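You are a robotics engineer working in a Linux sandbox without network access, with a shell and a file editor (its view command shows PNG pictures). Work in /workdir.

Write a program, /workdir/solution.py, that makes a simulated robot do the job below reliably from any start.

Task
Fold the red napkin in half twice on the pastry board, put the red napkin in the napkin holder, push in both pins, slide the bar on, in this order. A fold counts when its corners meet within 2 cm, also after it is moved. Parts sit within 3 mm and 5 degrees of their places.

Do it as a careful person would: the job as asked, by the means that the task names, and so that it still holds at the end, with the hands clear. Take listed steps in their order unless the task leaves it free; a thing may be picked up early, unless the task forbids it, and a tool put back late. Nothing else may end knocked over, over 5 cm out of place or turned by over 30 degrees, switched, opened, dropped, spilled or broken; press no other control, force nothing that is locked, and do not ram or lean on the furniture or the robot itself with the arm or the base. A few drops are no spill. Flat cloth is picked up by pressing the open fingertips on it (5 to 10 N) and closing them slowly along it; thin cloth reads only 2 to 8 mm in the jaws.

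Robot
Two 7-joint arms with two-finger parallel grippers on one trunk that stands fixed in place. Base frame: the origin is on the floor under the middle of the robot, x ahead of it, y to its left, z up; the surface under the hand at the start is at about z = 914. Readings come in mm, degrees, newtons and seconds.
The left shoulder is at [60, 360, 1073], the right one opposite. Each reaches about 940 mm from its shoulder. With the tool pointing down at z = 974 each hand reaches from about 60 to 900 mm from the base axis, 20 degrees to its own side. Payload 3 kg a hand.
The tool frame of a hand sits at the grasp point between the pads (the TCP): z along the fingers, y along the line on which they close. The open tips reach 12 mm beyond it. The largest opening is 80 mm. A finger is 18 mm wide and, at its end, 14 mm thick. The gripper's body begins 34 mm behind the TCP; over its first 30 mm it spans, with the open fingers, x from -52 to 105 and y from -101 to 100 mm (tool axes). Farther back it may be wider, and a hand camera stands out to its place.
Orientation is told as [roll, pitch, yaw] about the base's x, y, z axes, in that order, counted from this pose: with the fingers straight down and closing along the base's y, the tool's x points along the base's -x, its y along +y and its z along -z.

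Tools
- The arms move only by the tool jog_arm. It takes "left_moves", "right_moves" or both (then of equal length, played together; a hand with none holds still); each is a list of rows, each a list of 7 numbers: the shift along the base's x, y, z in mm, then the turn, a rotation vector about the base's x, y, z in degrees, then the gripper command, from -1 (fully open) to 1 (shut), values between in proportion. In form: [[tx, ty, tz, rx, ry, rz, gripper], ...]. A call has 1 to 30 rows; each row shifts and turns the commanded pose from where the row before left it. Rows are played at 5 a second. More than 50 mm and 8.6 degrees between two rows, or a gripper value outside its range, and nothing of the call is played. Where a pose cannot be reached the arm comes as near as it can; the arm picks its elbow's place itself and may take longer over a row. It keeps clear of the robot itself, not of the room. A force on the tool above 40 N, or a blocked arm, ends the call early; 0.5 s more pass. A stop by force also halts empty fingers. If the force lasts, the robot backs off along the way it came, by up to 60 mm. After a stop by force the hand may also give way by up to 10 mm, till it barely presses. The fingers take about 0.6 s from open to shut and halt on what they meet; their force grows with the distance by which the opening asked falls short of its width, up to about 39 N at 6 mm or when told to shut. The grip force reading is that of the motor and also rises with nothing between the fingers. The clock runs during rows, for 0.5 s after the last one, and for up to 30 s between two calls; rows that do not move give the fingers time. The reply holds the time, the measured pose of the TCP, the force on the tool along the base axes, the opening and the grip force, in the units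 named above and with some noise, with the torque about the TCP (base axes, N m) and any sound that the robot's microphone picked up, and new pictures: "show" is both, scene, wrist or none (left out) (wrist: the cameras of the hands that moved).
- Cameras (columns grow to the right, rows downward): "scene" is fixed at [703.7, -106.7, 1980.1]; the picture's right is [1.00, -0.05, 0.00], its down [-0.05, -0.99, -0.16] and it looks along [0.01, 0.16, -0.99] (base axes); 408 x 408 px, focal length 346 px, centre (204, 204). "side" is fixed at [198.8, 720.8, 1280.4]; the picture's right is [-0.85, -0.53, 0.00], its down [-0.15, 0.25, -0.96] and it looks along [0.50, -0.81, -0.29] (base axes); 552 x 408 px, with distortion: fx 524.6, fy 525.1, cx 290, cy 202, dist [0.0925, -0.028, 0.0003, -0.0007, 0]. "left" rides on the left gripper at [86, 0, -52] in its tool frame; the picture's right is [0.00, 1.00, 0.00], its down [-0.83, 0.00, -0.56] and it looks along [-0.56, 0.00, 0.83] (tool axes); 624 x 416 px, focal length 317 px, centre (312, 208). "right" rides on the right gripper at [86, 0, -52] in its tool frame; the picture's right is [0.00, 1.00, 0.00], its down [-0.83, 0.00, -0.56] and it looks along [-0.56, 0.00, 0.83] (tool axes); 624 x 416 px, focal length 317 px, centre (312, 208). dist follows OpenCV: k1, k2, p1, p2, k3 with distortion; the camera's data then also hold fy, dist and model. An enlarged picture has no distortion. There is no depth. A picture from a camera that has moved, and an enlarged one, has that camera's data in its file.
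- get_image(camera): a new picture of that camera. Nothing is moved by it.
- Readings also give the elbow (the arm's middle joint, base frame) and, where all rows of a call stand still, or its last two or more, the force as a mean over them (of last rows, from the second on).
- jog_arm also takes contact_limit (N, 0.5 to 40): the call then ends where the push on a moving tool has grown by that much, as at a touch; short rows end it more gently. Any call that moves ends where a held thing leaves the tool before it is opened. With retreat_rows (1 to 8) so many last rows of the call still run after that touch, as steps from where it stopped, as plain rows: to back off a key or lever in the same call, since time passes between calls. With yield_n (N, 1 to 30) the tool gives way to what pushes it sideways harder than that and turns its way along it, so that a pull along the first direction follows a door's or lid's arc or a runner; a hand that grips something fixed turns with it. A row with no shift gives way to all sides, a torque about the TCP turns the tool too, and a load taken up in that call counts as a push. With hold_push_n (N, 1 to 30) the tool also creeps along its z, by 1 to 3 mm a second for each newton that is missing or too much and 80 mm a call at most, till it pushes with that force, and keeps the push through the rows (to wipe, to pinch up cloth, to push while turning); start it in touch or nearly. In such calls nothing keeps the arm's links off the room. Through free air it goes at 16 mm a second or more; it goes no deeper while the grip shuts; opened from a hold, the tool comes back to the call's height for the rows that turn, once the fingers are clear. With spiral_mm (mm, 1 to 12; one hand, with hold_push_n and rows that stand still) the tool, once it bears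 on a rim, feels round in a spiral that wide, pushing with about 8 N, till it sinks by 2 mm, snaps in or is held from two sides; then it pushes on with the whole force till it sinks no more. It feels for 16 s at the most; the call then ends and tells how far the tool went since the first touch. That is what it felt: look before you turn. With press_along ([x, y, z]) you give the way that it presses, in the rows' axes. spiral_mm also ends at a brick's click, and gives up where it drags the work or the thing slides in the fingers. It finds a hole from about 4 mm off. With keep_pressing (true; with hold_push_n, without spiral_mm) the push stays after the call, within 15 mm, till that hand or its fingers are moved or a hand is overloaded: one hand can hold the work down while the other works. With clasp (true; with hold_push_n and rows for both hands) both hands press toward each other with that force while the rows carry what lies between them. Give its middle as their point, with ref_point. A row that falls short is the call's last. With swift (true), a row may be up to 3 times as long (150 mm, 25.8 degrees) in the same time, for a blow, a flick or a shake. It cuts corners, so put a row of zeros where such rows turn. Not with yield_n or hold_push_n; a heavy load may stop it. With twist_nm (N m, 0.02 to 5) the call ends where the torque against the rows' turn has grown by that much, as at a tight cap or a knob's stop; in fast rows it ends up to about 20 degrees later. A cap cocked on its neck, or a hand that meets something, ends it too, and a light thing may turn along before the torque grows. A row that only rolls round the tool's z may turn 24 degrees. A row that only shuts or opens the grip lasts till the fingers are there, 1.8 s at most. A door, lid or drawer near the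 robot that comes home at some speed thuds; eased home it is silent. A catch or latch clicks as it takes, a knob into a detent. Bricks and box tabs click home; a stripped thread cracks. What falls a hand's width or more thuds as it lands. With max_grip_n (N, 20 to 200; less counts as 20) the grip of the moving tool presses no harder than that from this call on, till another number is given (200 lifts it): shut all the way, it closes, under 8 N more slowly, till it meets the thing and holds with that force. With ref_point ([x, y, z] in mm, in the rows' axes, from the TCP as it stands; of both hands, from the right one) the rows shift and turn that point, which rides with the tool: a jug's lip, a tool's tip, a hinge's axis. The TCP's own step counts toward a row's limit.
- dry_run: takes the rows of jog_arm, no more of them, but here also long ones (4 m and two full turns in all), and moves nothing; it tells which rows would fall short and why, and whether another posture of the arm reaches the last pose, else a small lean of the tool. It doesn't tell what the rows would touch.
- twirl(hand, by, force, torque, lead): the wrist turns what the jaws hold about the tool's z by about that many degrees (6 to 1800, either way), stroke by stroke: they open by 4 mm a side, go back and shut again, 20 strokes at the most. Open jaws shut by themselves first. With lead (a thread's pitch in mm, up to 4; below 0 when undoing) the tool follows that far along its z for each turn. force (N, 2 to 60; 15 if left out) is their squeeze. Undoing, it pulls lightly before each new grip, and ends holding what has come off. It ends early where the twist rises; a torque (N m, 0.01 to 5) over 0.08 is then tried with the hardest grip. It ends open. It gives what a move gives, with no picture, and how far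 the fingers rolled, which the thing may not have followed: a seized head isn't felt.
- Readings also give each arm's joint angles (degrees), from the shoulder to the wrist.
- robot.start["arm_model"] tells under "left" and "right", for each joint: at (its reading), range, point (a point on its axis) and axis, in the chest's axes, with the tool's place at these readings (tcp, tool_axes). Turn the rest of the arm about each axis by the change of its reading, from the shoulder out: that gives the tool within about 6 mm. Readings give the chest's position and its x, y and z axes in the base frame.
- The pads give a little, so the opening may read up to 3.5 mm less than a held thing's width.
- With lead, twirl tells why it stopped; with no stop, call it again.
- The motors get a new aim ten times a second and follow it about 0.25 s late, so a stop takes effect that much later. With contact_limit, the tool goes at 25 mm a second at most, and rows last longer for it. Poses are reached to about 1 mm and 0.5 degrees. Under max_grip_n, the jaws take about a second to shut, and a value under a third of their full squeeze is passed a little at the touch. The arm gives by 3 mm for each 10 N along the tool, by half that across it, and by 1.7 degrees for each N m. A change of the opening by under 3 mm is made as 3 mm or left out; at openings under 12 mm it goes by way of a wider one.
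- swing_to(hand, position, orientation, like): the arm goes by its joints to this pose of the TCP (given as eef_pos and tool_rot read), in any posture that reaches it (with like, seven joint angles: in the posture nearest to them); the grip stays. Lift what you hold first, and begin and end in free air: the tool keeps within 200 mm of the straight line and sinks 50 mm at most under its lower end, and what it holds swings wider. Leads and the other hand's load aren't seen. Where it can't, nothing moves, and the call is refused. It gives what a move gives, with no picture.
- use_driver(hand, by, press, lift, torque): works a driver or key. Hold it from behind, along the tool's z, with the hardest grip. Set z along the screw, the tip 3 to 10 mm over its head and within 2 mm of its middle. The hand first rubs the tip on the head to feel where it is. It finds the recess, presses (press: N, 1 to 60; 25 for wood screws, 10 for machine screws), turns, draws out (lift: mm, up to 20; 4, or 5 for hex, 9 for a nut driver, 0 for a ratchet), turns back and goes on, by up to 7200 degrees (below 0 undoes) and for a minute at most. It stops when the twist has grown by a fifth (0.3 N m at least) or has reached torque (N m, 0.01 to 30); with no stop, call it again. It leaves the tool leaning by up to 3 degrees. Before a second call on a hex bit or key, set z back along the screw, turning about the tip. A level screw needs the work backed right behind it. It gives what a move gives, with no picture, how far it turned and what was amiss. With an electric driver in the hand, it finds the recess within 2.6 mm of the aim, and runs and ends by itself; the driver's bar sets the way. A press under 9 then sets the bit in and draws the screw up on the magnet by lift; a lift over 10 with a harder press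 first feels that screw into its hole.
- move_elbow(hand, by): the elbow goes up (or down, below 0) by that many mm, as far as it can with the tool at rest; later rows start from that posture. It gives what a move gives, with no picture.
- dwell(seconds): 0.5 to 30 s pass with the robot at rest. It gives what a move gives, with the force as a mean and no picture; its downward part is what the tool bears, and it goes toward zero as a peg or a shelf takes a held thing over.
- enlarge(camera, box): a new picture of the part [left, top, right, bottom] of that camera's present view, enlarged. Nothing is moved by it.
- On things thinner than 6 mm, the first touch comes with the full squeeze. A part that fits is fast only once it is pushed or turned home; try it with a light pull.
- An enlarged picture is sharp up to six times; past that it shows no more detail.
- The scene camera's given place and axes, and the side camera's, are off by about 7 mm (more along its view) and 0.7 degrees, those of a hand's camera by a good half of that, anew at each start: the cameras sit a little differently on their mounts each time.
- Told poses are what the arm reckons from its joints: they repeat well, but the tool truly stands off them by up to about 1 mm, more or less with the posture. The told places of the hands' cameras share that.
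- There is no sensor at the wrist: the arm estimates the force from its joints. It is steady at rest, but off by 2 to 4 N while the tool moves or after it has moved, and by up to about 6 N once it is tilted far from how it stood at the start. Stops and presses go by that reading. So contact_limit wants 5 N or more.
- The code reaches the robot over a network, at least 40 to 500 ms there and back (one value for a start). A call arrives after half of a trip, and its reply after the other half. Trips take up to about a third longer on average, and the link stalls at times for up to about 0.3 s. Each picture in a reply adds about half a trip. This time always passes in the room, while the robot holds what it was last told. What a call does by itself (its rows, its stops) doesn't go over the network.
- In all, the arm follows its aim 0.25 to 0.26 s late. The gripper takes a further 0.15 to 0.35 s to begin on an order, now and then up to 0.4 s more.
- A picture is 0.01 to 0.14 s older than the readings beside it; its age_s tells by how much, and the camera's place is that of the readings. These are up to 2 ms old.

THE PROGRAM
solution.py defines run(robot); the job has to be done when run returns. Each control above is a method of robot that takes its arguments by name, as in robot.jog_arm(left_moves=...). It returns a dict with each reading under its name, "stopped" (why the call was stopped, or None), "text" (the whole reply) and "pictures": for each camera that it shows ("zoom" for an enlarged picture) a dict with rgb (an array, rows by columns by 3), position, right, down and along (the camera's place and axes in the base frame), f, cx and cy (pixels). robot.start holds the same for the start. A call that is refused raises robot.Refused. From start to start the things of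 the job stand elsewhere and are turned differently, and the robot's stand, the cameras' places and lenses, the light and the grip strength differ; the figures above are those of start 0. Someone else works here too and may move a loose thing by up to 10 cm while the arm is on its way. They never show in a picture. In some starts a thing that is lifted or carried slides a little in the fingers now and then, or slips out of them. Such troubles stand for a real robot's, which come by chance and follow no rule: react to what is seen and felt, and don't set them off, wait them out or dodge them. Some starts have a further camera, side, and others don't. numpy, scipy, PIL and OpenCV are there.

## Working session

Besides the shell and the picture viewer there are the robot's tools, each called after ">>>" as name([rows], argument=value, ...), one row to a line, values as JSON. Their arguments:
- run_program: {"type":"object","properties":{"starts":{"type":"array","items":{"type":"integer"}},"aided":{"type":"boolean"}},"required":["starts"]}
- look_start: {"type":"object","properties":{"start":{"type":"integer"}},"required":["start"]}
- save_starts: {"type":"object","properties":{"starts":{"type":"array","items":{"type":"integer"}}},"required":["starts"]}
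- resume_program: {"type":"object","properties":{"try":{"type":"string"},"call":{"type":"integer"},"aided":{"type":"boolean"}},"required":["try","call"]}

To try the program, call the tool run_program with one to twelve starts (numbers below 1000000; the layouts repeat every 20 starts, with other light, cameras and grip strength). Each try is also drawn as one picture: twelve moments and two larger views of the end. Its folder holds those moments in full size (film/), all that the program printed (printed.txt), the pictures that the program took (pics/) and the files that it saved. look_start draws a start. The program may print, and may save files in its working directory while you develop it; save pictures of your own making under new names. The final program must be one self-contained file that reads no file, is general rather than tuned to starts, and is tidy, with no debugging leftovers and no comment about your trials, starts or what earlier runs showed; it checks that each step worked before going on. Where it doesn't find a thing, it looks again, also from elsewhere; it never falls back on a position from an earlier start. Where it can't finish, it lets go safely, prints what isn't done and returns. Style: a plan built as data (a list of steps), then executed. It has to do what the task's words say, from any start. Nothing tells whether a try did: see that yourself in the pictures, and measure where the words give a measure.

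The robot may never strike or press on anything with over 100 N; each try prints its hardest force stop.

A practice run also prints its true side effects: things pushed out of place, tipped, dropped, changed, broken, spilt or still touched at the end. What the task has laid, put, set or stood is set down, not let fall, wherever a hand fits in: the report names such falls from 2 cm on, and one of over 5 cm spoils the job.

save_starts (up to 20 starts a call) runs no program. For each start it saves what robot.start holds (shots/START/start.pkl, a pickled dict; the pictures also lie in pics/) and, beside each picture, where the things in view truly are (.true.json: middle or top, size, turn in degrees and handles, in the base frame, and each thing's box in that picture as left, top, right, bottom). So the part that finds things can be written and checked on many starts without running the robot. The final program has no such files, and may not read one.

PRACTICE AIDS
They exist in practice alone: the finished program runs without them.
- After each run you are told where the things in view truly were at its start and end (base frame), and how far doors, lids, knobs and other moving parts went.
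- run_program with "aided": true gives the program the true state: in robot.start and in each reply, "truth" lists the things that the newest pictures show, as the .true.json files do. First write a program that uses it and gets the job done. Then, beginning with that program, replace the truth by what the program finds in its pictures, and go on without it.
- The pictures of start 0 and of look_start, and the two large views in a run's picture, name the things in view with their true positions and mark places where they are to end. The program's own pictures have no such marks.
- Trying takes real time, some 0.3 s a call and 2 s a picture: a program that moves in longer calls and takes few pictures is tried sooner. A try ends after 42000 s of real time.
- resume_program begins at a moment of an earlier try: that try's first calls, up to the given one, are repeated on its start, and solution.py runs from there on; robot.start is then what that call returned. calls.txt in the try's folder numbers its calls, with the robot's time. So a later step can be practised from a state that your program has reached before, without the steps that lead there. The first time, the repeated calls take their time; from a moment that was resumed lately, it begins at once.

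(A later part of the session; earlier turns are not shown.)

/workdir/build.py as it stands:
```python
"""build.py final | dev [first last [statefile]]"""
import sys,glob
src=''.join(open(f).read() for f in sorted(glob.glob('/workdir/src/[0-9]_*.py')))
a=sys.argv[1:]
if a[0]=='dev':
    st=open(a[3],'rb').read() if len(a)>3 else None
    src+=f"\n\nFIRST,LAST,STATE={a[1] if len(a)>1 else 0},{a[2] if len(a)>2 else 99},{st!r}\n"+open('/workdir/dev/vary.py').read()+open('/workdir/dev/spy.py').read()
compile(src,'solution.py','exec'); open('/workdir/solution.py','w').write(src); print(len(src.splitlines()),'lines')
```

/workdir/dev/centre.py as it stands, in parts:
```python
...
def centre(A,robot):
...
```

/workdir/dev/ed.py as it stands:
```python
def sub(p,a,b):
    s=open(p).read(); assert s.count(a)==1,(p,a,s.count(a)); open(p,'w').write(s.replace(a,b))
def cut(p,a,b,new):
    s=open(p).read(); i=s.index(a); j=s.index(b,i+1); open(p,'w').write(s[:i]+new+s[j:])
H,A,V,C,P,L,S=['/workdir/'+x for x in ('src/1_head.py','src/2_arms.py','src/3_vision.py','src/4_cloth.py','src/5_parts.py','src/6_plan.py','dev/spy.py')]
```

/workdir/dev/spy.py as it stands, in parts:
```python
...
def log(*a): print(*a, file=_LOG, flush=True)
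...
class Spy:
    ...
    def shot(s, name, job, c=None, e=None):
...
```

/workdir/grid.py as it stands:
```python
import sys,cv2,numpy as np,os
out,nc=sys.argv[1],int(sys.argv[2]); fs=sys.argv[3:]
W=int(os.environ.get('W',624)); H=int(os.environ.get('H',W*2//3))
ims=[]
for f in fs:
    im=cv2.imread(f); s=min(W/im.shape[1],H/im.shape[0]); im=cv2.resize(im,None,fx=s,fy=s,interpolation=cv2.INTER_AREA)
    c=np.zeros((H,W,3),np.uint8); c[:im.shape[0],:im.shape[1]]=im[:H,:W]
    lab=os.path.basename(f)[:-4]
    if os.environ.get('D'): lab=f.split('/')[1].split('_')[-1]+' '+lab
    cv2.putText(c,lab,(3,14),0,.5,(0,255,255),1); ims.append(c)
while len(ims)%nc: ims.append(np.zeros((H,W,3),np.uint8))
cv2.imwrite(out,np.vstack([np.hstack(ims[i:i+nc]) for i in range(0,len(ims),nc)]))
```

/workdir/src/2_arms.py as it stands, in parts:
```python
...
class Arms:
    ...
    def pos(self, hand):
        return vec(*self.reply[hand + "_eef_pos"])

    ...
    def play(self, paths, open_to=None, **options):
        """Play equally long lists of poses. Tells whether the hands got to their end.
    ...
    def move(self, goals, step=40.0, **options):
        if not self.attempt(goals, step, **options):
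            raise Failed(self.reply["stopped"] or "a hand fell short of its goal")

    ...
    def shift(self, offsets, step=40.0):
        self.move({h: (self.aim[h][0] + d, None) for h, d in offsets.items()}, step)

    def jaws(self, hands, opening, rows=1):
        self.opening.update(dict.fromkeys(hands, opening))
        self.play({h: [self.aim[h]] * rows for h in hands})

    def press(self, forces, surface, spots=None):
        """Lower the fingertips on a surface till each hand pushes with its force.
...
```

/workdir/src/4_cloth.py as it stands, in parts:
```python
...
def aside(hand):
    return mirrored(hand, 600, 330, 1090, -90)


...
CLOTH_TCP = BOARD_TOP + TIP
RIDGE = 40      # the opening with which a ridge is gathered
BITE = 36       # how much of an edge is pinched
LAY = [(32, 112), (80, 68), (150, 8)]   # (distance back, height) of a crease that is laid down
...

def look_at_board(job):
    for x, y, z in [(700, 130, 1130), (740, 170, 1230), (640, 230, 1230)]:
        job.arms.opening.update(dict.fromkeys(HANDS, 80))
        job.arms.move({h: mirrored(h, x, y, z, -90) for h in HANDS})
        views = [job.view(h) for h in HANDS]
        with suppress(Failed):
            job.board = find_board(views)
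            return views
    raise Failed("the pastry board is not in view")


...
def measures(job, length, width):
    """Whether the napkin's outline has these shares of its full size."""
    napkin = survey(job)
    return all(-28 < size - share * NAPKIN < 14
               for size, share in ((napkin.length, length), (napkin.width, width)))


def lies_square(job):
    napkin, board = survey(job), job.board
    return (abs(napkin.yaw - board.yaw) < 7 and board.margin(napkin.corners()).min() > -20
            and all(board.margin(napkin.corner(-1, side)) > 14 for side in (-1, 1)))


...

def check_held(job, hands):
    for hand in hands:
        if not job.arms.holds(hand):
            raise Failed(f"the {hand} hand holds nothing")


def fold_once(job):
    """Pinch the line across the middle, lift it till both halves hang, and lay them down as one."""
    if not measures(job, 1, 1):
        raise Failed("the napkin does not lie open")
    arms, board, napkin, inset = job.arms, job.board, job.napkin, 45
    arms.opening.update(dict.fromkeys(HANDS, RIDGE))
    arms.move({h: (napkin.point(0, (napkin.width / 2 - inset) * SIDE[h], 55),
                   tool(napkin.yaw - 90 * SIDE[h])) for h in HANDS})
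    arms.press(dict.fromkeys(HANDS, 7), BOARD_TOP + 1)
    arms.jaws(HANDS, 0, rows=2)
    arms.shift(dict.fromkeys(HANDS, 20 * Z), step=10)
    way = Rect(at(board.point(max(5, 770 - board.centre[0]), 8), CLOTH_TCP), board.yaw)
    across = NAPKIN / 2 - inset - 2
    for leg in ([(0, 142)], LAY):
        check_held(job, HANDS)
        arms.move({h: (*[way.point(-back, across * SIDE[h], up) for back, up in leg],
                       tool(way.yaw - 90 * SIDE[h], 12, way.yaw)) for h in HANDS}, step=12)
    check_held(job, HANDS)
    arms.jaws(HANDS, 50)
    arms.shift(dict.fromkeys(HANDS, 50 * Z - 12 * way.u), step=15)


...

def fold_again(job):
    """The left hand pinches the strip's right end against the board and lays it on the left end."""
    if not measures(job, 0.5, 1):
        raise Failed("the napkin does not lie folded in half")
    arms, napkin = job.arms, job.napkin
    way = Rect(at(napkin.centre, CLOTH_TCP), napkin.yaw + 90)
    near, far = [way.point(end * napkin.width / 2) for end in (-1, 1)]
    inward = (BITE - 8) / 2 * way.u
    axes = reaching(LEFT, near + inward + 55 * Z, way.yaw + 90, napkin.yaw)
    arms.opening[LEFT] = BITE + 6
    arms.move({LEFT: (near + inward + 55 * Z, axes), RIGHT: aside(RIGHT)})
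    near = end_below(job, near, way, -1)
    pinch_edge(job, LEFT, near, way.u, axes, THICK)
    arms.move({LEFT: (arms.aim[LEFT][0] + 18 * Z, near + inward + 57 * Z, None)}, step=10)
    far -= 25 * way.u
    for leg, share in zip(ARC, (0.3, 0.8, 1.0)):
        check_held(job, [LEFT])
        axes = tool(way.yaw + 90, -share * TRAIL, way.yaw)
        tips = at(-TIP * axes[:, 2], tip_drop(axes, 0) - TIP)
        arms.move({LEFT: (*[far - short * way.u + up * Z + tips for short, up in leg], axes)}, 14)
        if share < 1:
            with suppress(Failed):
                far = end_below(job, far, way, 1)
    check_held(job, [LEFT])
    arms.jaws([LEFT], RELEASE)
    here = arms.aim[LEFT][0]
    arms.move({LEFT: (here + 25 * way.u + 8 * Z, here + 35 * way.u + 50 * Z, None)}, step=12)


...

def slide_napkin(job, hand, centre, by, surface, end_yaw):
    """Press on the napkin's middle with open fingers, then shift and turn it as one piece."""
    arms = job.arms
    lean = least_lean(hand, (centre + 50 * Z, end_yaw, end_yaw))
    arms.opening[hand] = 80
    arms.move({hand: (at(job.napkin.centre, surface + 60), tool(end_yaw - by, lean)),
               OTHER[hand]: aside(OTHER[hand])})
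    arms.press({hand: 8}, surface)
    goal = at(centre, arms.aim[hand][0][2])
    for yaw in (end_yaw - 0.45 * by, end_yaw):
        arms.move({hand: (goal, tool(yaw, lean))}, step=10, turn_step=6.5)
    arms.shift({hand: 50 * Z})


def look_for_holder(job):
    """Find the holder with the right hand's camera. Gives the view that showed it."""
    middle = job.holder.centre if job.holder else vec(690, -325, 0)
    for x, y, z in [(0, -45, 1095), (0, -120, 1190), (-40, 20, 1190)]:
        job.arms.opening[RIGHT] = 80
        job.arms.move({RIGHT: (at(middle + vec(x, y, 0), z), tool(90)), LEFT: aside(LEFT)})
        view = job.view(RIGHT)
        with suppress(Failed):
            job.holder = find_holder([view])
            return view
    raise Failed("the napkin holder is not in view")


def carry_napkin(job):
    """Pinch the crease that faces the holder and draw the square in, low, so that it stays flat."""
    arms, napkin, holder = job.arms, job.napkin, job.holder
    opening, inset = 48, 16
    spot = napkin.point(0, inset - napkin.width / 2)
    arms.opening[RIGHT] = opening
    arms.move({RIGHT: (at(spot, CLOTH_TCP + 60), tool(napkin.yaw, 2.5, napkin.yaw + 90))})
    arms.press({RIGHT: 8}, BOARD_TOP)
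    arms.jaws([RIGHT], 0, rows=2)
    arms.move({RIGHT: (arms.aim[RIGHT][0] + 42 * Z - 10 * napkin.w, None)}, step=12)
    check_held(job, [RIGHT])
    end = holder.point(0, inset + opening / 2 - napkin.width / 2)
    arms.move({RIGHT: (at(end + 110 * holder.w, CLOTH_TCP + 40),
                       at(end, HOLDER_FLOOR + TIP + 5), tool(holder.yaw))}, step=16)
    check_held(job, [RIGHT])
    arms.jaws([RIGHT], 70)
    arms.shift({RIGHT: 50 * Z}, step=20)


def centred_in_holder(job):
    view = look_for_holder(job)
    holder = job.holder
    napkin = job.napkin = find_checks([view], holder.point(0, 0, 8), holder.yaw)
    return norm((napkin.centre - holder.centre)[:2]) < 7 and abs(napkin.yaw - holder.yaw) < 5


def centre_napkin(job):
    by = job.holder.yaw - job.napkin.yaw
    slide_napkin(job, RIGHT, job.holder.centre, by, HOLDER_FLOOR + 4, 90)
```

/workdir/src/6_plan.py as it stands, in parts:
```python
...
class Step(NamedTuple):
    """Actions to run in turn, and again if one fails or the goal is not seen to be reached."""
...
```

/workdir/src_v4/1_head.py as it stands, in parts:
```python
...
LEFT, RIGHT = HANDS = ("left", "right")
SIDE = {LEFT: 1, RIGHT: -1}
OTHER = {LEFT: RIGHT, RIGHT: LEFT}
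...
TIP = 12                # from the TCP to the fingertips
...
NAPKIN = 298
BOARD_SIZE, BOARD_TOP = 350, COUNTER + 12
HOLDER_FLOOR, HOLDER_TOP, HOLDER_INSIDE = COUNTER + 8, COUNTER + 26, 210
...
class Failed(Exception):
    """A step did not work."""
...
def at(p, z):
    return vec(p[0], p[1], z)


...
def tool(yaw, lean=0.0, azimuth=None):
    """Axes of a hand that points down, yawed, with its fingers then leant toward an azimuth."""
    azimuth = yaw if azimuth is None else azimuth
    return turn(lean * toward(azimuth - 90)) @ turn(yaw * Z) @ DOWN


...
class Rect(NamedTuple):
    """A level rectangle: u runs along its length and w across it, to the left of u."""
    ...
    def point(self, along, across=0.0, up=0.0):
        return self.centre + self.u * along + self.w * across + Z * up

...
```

```bash
cd /workdir && cut -c1-150 runs/030_start23/log.txt | grep "TRIAL\|T red\|FAIL\|END"; D=1 W=390 python3 grid.py v/g.png 4 runs/030_start23/s_p*.png
```

```text
      T red napkin 752,175,927 758,-121,926 760,-124,927 755,173,928 top 932.0 open 0.52
TRIAL 0 9 80 28 22 0 15
      T red napkin 768,145,927 773,-92,927 776,-94,927 770,141,928 top 953.0 open 0.46
TRIAL gathered gap 27.4 lower 237 top 235
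      T red napkin 776,137,927 778,-82,927 782,-82,927 778,132,928 top 974.0 open 0.43
TRIAL lifted gap 3.0 lower 219 top 214
      T red napkin 775,139,927 777,-85,927 780,-86,927 776,135,928 top 959.0 open 0.44
TRIAL 0 18 80 28 22 0 15
      T red napkin 783,108,927 785,-54,927 788,-55,927 784,104,927 top 974.0 open 0.38
TRIAL gathered gap 27.6 lower 162 top 159
      T red napkin 790,95,927 789,-47,927 793,-47,927 792,83,928 top 993.0 open 0.37
TRIAL lifted gap 2.8 lower 142 top 130
END real 426
```

View /workdir/v/g.png

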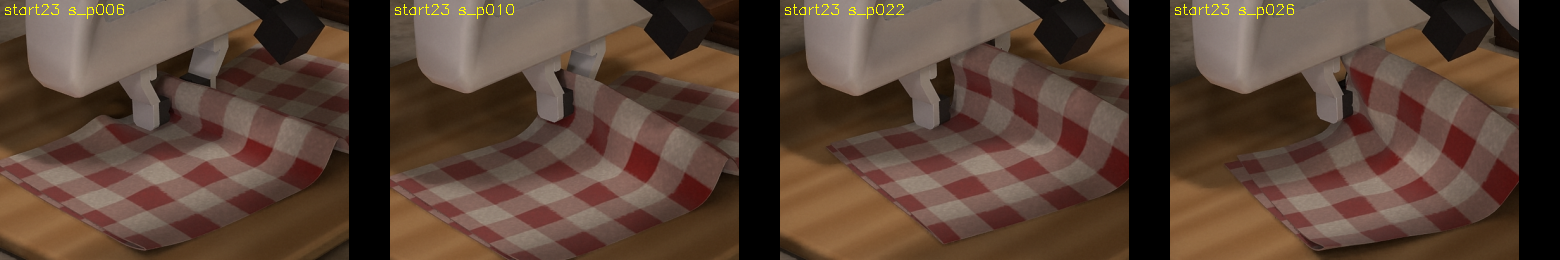

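```bash
cd /workdir && cat > dev/vary.py <<'E'
SHOTS=['test']
PROBE=[]
TRACE=['napkin_rect']
def VARY(key): pass
def snap(job,hand,e=100,dz=40): job.robot.shot(f'p{job.robot.n:03d}',job,job.arms.pos(hand)-dz*Z,e)
def test(job,hand=RIGHT):
    arms=job.arms; n=job.napkin
    way=Rect(at(n.centre,CLOTH_TCP),n.yaw+90)
    arms.opening[hand]=80
    arms.move({hand:(way.point(0,0,40),tool(n.yaw)),OTHER[hand]:aside(OTHER[hand])})
    z=arms.press({hand:9},BOARD_TOP+2)[hand]
    arms.play({hand:[arms.aim[hand]]*15},open_to=28); snap(job,hand,75,10)
    arms.move({hand:(at(way.centre,z+9),None)},step=6)
    arms.jaws([hand],0)
    arms.move({hand:(way.point(0,0,70),None)},step=12); snap(job,hand)
    arms.move({hand:(way.point(0,0,142),tool(n.yaw,12,way.yaw))},step=12); snap(job,hand,100,70)
    for back,up in LAY:
        arms.move({hand:(way.point(-back,0,up),None)},step=12); snap(job,hand,110,up/2)
    arms.jaws([hand],50); snap(job,hand,110,0)
    arms.shift({hand:50*Z-12*way.u},step=15)
TEST=[Step('x',[test,survey],tries=1)]
E
python3 build.py dev 0 1 runs/026_start23/state_30.pkl
```

```text
1411 lines
```

>>> resume_program(try="026_start23", call=30, aided=true)

```text
start 23: the program ran to its end; ended at 75 s after 27 calls; force stops 0; side effects: none; picture: runs/031_start23/film.png
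truly, at the start (base frame, mm): red napkin middle [757.0, 26.0, 928.0], its own corners [[609.0, 171.0, 927.0], [607.0, -110.0, 927.0], [903.0, -122.0, 927.0], [907.0, 171.0, 927.0]], 98% lying open; pastry board top [743.0, 17.0, 926.0], turned -89.0 degrees; napkin holder top [690.0, -300.0, 922.0], turned 0.0 degrees; weight bar middle [683.0, 329.0, 923.0], turned -3.0 degrees; brass pin middle [636.0, 402.0, 946.0], turned -103.0 degrees; brass pin middle [685.0, 391.0, 946.0], turned -103.0 degrees; pin block middle [661.0, 397.0, 924.0], turned -13.0 degrees; bottle stopper middle [661.0, 254.0, 924.0], turned -174.0 degrees; napkin holder middle [690.0, -300.0, 927.0], turned 0.0 degrees; pastry board middle [743.0, 17.0, 920.0], turned -89.0 degrees
truly, at the end (base frame, mm): red napkin middle [686.0, -73.0, 928.0], its own corners [[754.0, 0.0, 929.0], [751.0, 0.0, 928.0], [762.0, -10.0, 927.0], [754.0, 1.0, 930.0]], 27% lying open; pastry board top [743.0, 17.0, 926.0], turned -89.0 degrees; napkin holder top [690.0, -300.0, 922.0], turned 0.0 degrees; weight bar middle [683.0, 329.0, 923.0], turned -3.0 degrees; brass pin middle [636.0, 402.0, 946.0], turned -103.0 degrees; brass pin middle [685.0, 391.0, 946.0], turned -103.0 degrees; bottle stopper middle [661.0, 254.0, 924.0], turned -174.0 degrees; pastry board middle [743.0, 17.0, 920.0], turned -89.0 degrees; napkin holder middle [690.0, -300.0, 927.0], turned 0.0 degrees; pin block middle [661.0, 397.0, 924.0], turned -13.0 degrees; towel drawer middle [737.0, 172.0, 787.0], slid to 0.0 (shut 0.0, open 380.0); cutlery drawer middle [736.0, -255.0, 786.0], slid to 0.0 (shut 0.0, open 380.0)
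truly, parts that move: towel drawer slides from 0 (shut) to 380 (open) mm: 0 at the start, 0 to 0 on the way, 0 at the end; cutlery drawer slides from 0 (shut) to 380 (open) mm: 0 at the start, 0 to 0 on the way, 0 at the end; wrap drawer slides from 0 (shut) to 380 (open) mm: 0 at the start, 0 to 0 on the way, 0 at the end
Done.
```

```bash
cd /workdir && R=$(ls -d runs/* | tail -1); cut -c1-150 $R/log.txt | grep -v "T [bwpn]"; D=1 W=390 python3 grid.py v/g.png 4 $R/s_*.png
```

```text
      T red napkin 752,175,927 758,-121,926 760,-124,927 755,173,928 top 932.0 open 0.52
STEP x call 0
ACT test
  #1 t=45.2/5 | l 600.2,330.1,1090.3 r-0,0,-90 F-0.4,-1.4,1.1 g80.0 | r 683.1,25.3,978.1 r0,0,1 F0,-1,0.7 g80.0  
  #2 t=46.4/4 | r 682.7,25.5,944.6 r0,0,1 F-0.1,0.5,1.4 g80.0  
  #3 t=47.6/7 | r 683,25.3,939.7 r0,0,1 F-1.6,0.1,5.6 g80.0  
  #4 t=48.5/7 | r 683.5,25.7,939.7 r0,0,1 F-2.6,-0.4,7.7 g80.0  
  #5 t=49.4/8 | r 683.4,26.1,939.7 r0,-0,1 F-1.4,1.1,9.9 g80.0  
  #6 t=55.4/48 | r 684.1,25.6,939.6 r0,-0,1 F-0.9,-0.3,11.1 g27.2  
      T red napkin 753,149,927 758,-96,927 760,-99,927 756,148,928 top 958.0 open 0.43
  #8 t=56.9/9 | r 682.8,25.7,945.1 r0,0,1 F0.4,-0.6,0.2 g26.8  
  #9 t=58.1/9 | r 682.7,25.7,945.5 r0,0,1 F0.4,-0.5,0.2 g2.8  
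  #10 t=60.0/14 | r 682.5,25.4,1007.8 r0,0,1 F-0.1,0.2,-0.9 g2.8  
      T red napkin 755,112,927 757,-58,927 759,-59,927 758,111,927 top 1019.0 open 0.29
  #12 t=62.2/16 | r 682.9,24.7,1079.7 r12,0,1 F0.4,0.6,-2.2 g2.8  
      T red napkin 747,20,939 745,16,939 749,9,941 753,24,944 top 1092.0 open 0.05
  #14 t=63.9/9 | r 683.1,-6.3,1050.7 r12,0,1 F0.1,0.7,0.5 g2.8  
      T red napkin 750,3,927 747,1,927 751,-16,927 752,8,927 top 1061.0 open 0.09
  #16 t=66.0/14 | r 683.7,-55.1,1005.7 r12,0,1 F-0.3,1.4,2 g2.8  
      T red napkin 751,7,929 748,5,928 755,-11,927 752,13,929 top 1017.0 open 0.16
  #18 t=68.4/19 | r 684.1,-124.2,945.8 r12,0,1 F0.9,1.5,0 g2.8  
      T red napkin 754,1,929 751,0,928 762,-10,927 754,2,930 top 957.0 open 0.24
  #20 t=70.1/10 | r 684.3,-124.3,946.3 r12,0,1 F1,0.8,0.3 g49.8  
      T red napkin 754,0,929 751,0,928 762,-10,927 754,1,930 top 942.0 open 0.27
  #22 t=71.7/7 | r 684.5,-136.2,995.7 r12,0,1 F1.1,-0.4,-1.9 g49.8  
      T red napkin 754,0,929 751,0,928 762,-10,927 754,1,930 top 941.0 open 0.27
RES test spread 15 -8,10,2 -11,10,1 0,0,0 -8,11,3
ACT survey
  #24 t=75.0/5 | l 700.4,129.7,1129.9 r-0,0,-90 F-0.5,-2.6,0 g80.0 | r 699.8,-128.9,1129.7 r0,0,90 F0.4,-0.2,-1.1 g79.8  
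    view v025_survey_l
    view v026_survey_r
    = napkin_rect [682.7,-74.4 yaw 1.6 151x148]
END real 211
```

View /workdir/v/g.png

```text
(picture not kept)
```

```bash
cd /workdir && cp -r src src_v5 && python3 - <<'E'
exec(open('dev/ed.py').read())
cut(C,'RIDGE = 40','def look_at_board','''HANG = 142      # the height at which a napkin held by its crease hangs clear of the board
# (distance back, height) of a held crease while the napkin is laid down behind it
STEEP_LAY = [(32, 112), (80, 68), (150, 8)]
SHALLOW_LAY = [(20, 130), (75, 112), (135, 68), (205, 8)]


''')
cut(C,'def lies_square','def check_held','')
cut(C,'def fold_once','def slide_napkin','''def gather(job, hands):
    """Draw all layers under the open fingertips up into a ridge, then grip that by its sides."""
    arms = job.arms
    touch = arms.press(dict.fromkeys(hands, 9), BOARD_TOP + 1)
    arms.play({h: [arms.aim[h]] * 15 for h in hands}, open_to=28)
    arms.move({h: (at(arms.aim[h][0], touch[h] + 9), None) for h in hands}, step=6)
    arms.jaws(hands, 0)


def hang_and_lay(job, way, across, yaws, path):
    """Lift a ridge till both halves hang, then lay them down as one, going back along a way."""
    arms = job.arms
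    for leg in ([(0, HANG)], path):
        check_held(job, across)
        arms.move({h: (*[way.point(-back, across[h], up) for back, up in leg],
                       tool(way.yaw + yaws[h], 12, way.yaw)) for h in across}, step=12)
    check_held(job, across)
    arms.jaws(across, 50)
    arms.shift(dict.fromkeys(across, 50 * Z - 12 * way.u), step=15)


def fold_once(job):
    """Both hands lift the open napkin by the line across its middle."""
    if not measures(job, 1, 1):
        raise Failed("the napkin does not lie open")
    arms, board, napkin, inset = job.arms, job.board, job.napkin, 45
    yaws = {h: -90 * SIDE[h] for h in HANDS}
    arms.move({h: (napkin.point(0, (napkin.width / 2 - inset) * SIDE[h], 55),
                   tool(napkin.yaw + yaws[h])) for h in HANDS})
    gather(job, HANDS)
    way = Rect(at(board.point(max(5, 770 - board.centre[0]), 8), CLOTH_TCP), board.yaw)
    hang_and_lay(job, way, {h: (NAPKIN / 2 - inset - 2) * SIDE[h] for h in HANDS}, yaws, STEEP_LAY)


def fold_again(job):
    """The right hand lifts the strip by its middle and lays the new crease toward the holder."""
    if not measures(job, 0.5, 1):
        raise Failed("the napkin does not lie folded in half")
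    arms, board, napkin = job.arms, job.board, job.napkin
    arms.move({RIGHT: (napkin.point(0, 0, 55), tool(napkin.yaw)), LEFT: aside(LEFT)})
    gather(job, [RIGHT])
    arms.shift({RIGHT: 100 * Z}, step=12)
    way = Rect(at(board.point(-55, 90), CLOTH_TCP), board.yaw + 90)
    hang_and_lay(job, way, {RIGHT: 0}, {RIGHT: -90}, SHALLOW_LAY)


''')
E
cat > dev/vary.py <<'E'
SHOTS=['fold_once','fold_again','carry_napkin','centre_napkin']
PROBE=['carry_napkin']
TRACE=['find_board','napkin_rect','find_holder','find_checks']
def VARY(key):
    global CV
    k=[0,1,3,6,7,9,11,13,14,15,17,19].index(key); CV=k%3
    log('VARY',CV)
def carry_napkin(job):
    arms, napkin, holder = job.arms, job.napkin, job.holder
    opening, inset, roll, beyond = [(44,12,3,25),(80,50,0,50),(80,34,2.5,45)][CV]
    spot = napkin.point(0, inset - napkin.width / 2)
    arms.opening[RIGHT] = opening
    arms.move({RIGHT: (at(spot, CLOTH_TCP + 60), tool(napkin.yaw, roll, napkin.yaw+90))})
    if CV==0:
        arms.press({RIGHT: 8}, BOARD_TOP)
        arms.play({RIGHT: [arms.aim[RIGHT]] * 8}, open_to=18)
        arms.move({RIGHT: (at(spot,CLOTH_TCP+5), None)}, step=6)
        arms.jaws([RIGHT], 0)
    else: gather(job,[RIGHT])
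    job.robot.shot('c0',job)
    arms.move({RIGHT: (at(spot - 25 * napkin.w, CLOTH_TCP+42), None)}, step=12)
    job.robot.shot('c1',job)
    check_held(job, [RIGHT])
    end = holder.point(0, 25 - napkin.width / 2)
    arms.move({RIGHT: (at(end + 110 * holder.w, CLOTH_TCP + 40),at(end + 20 * holder.w, CLOTH_TCP + 25),
                       at(end, HOLDER_FLOOR + TIP + 8), tool(holder.yaw))}, step=16)
    check_held(job, [RIGHT])
    job.napkin=napkin._replace(centre=holder.centre)
    arms.jaws([RIGHT], 70)
    arms.shift({RIGHT: 50 * Z}, step=20)
E
python3 build.py dev 0 4
```

```text
1344 lines
```

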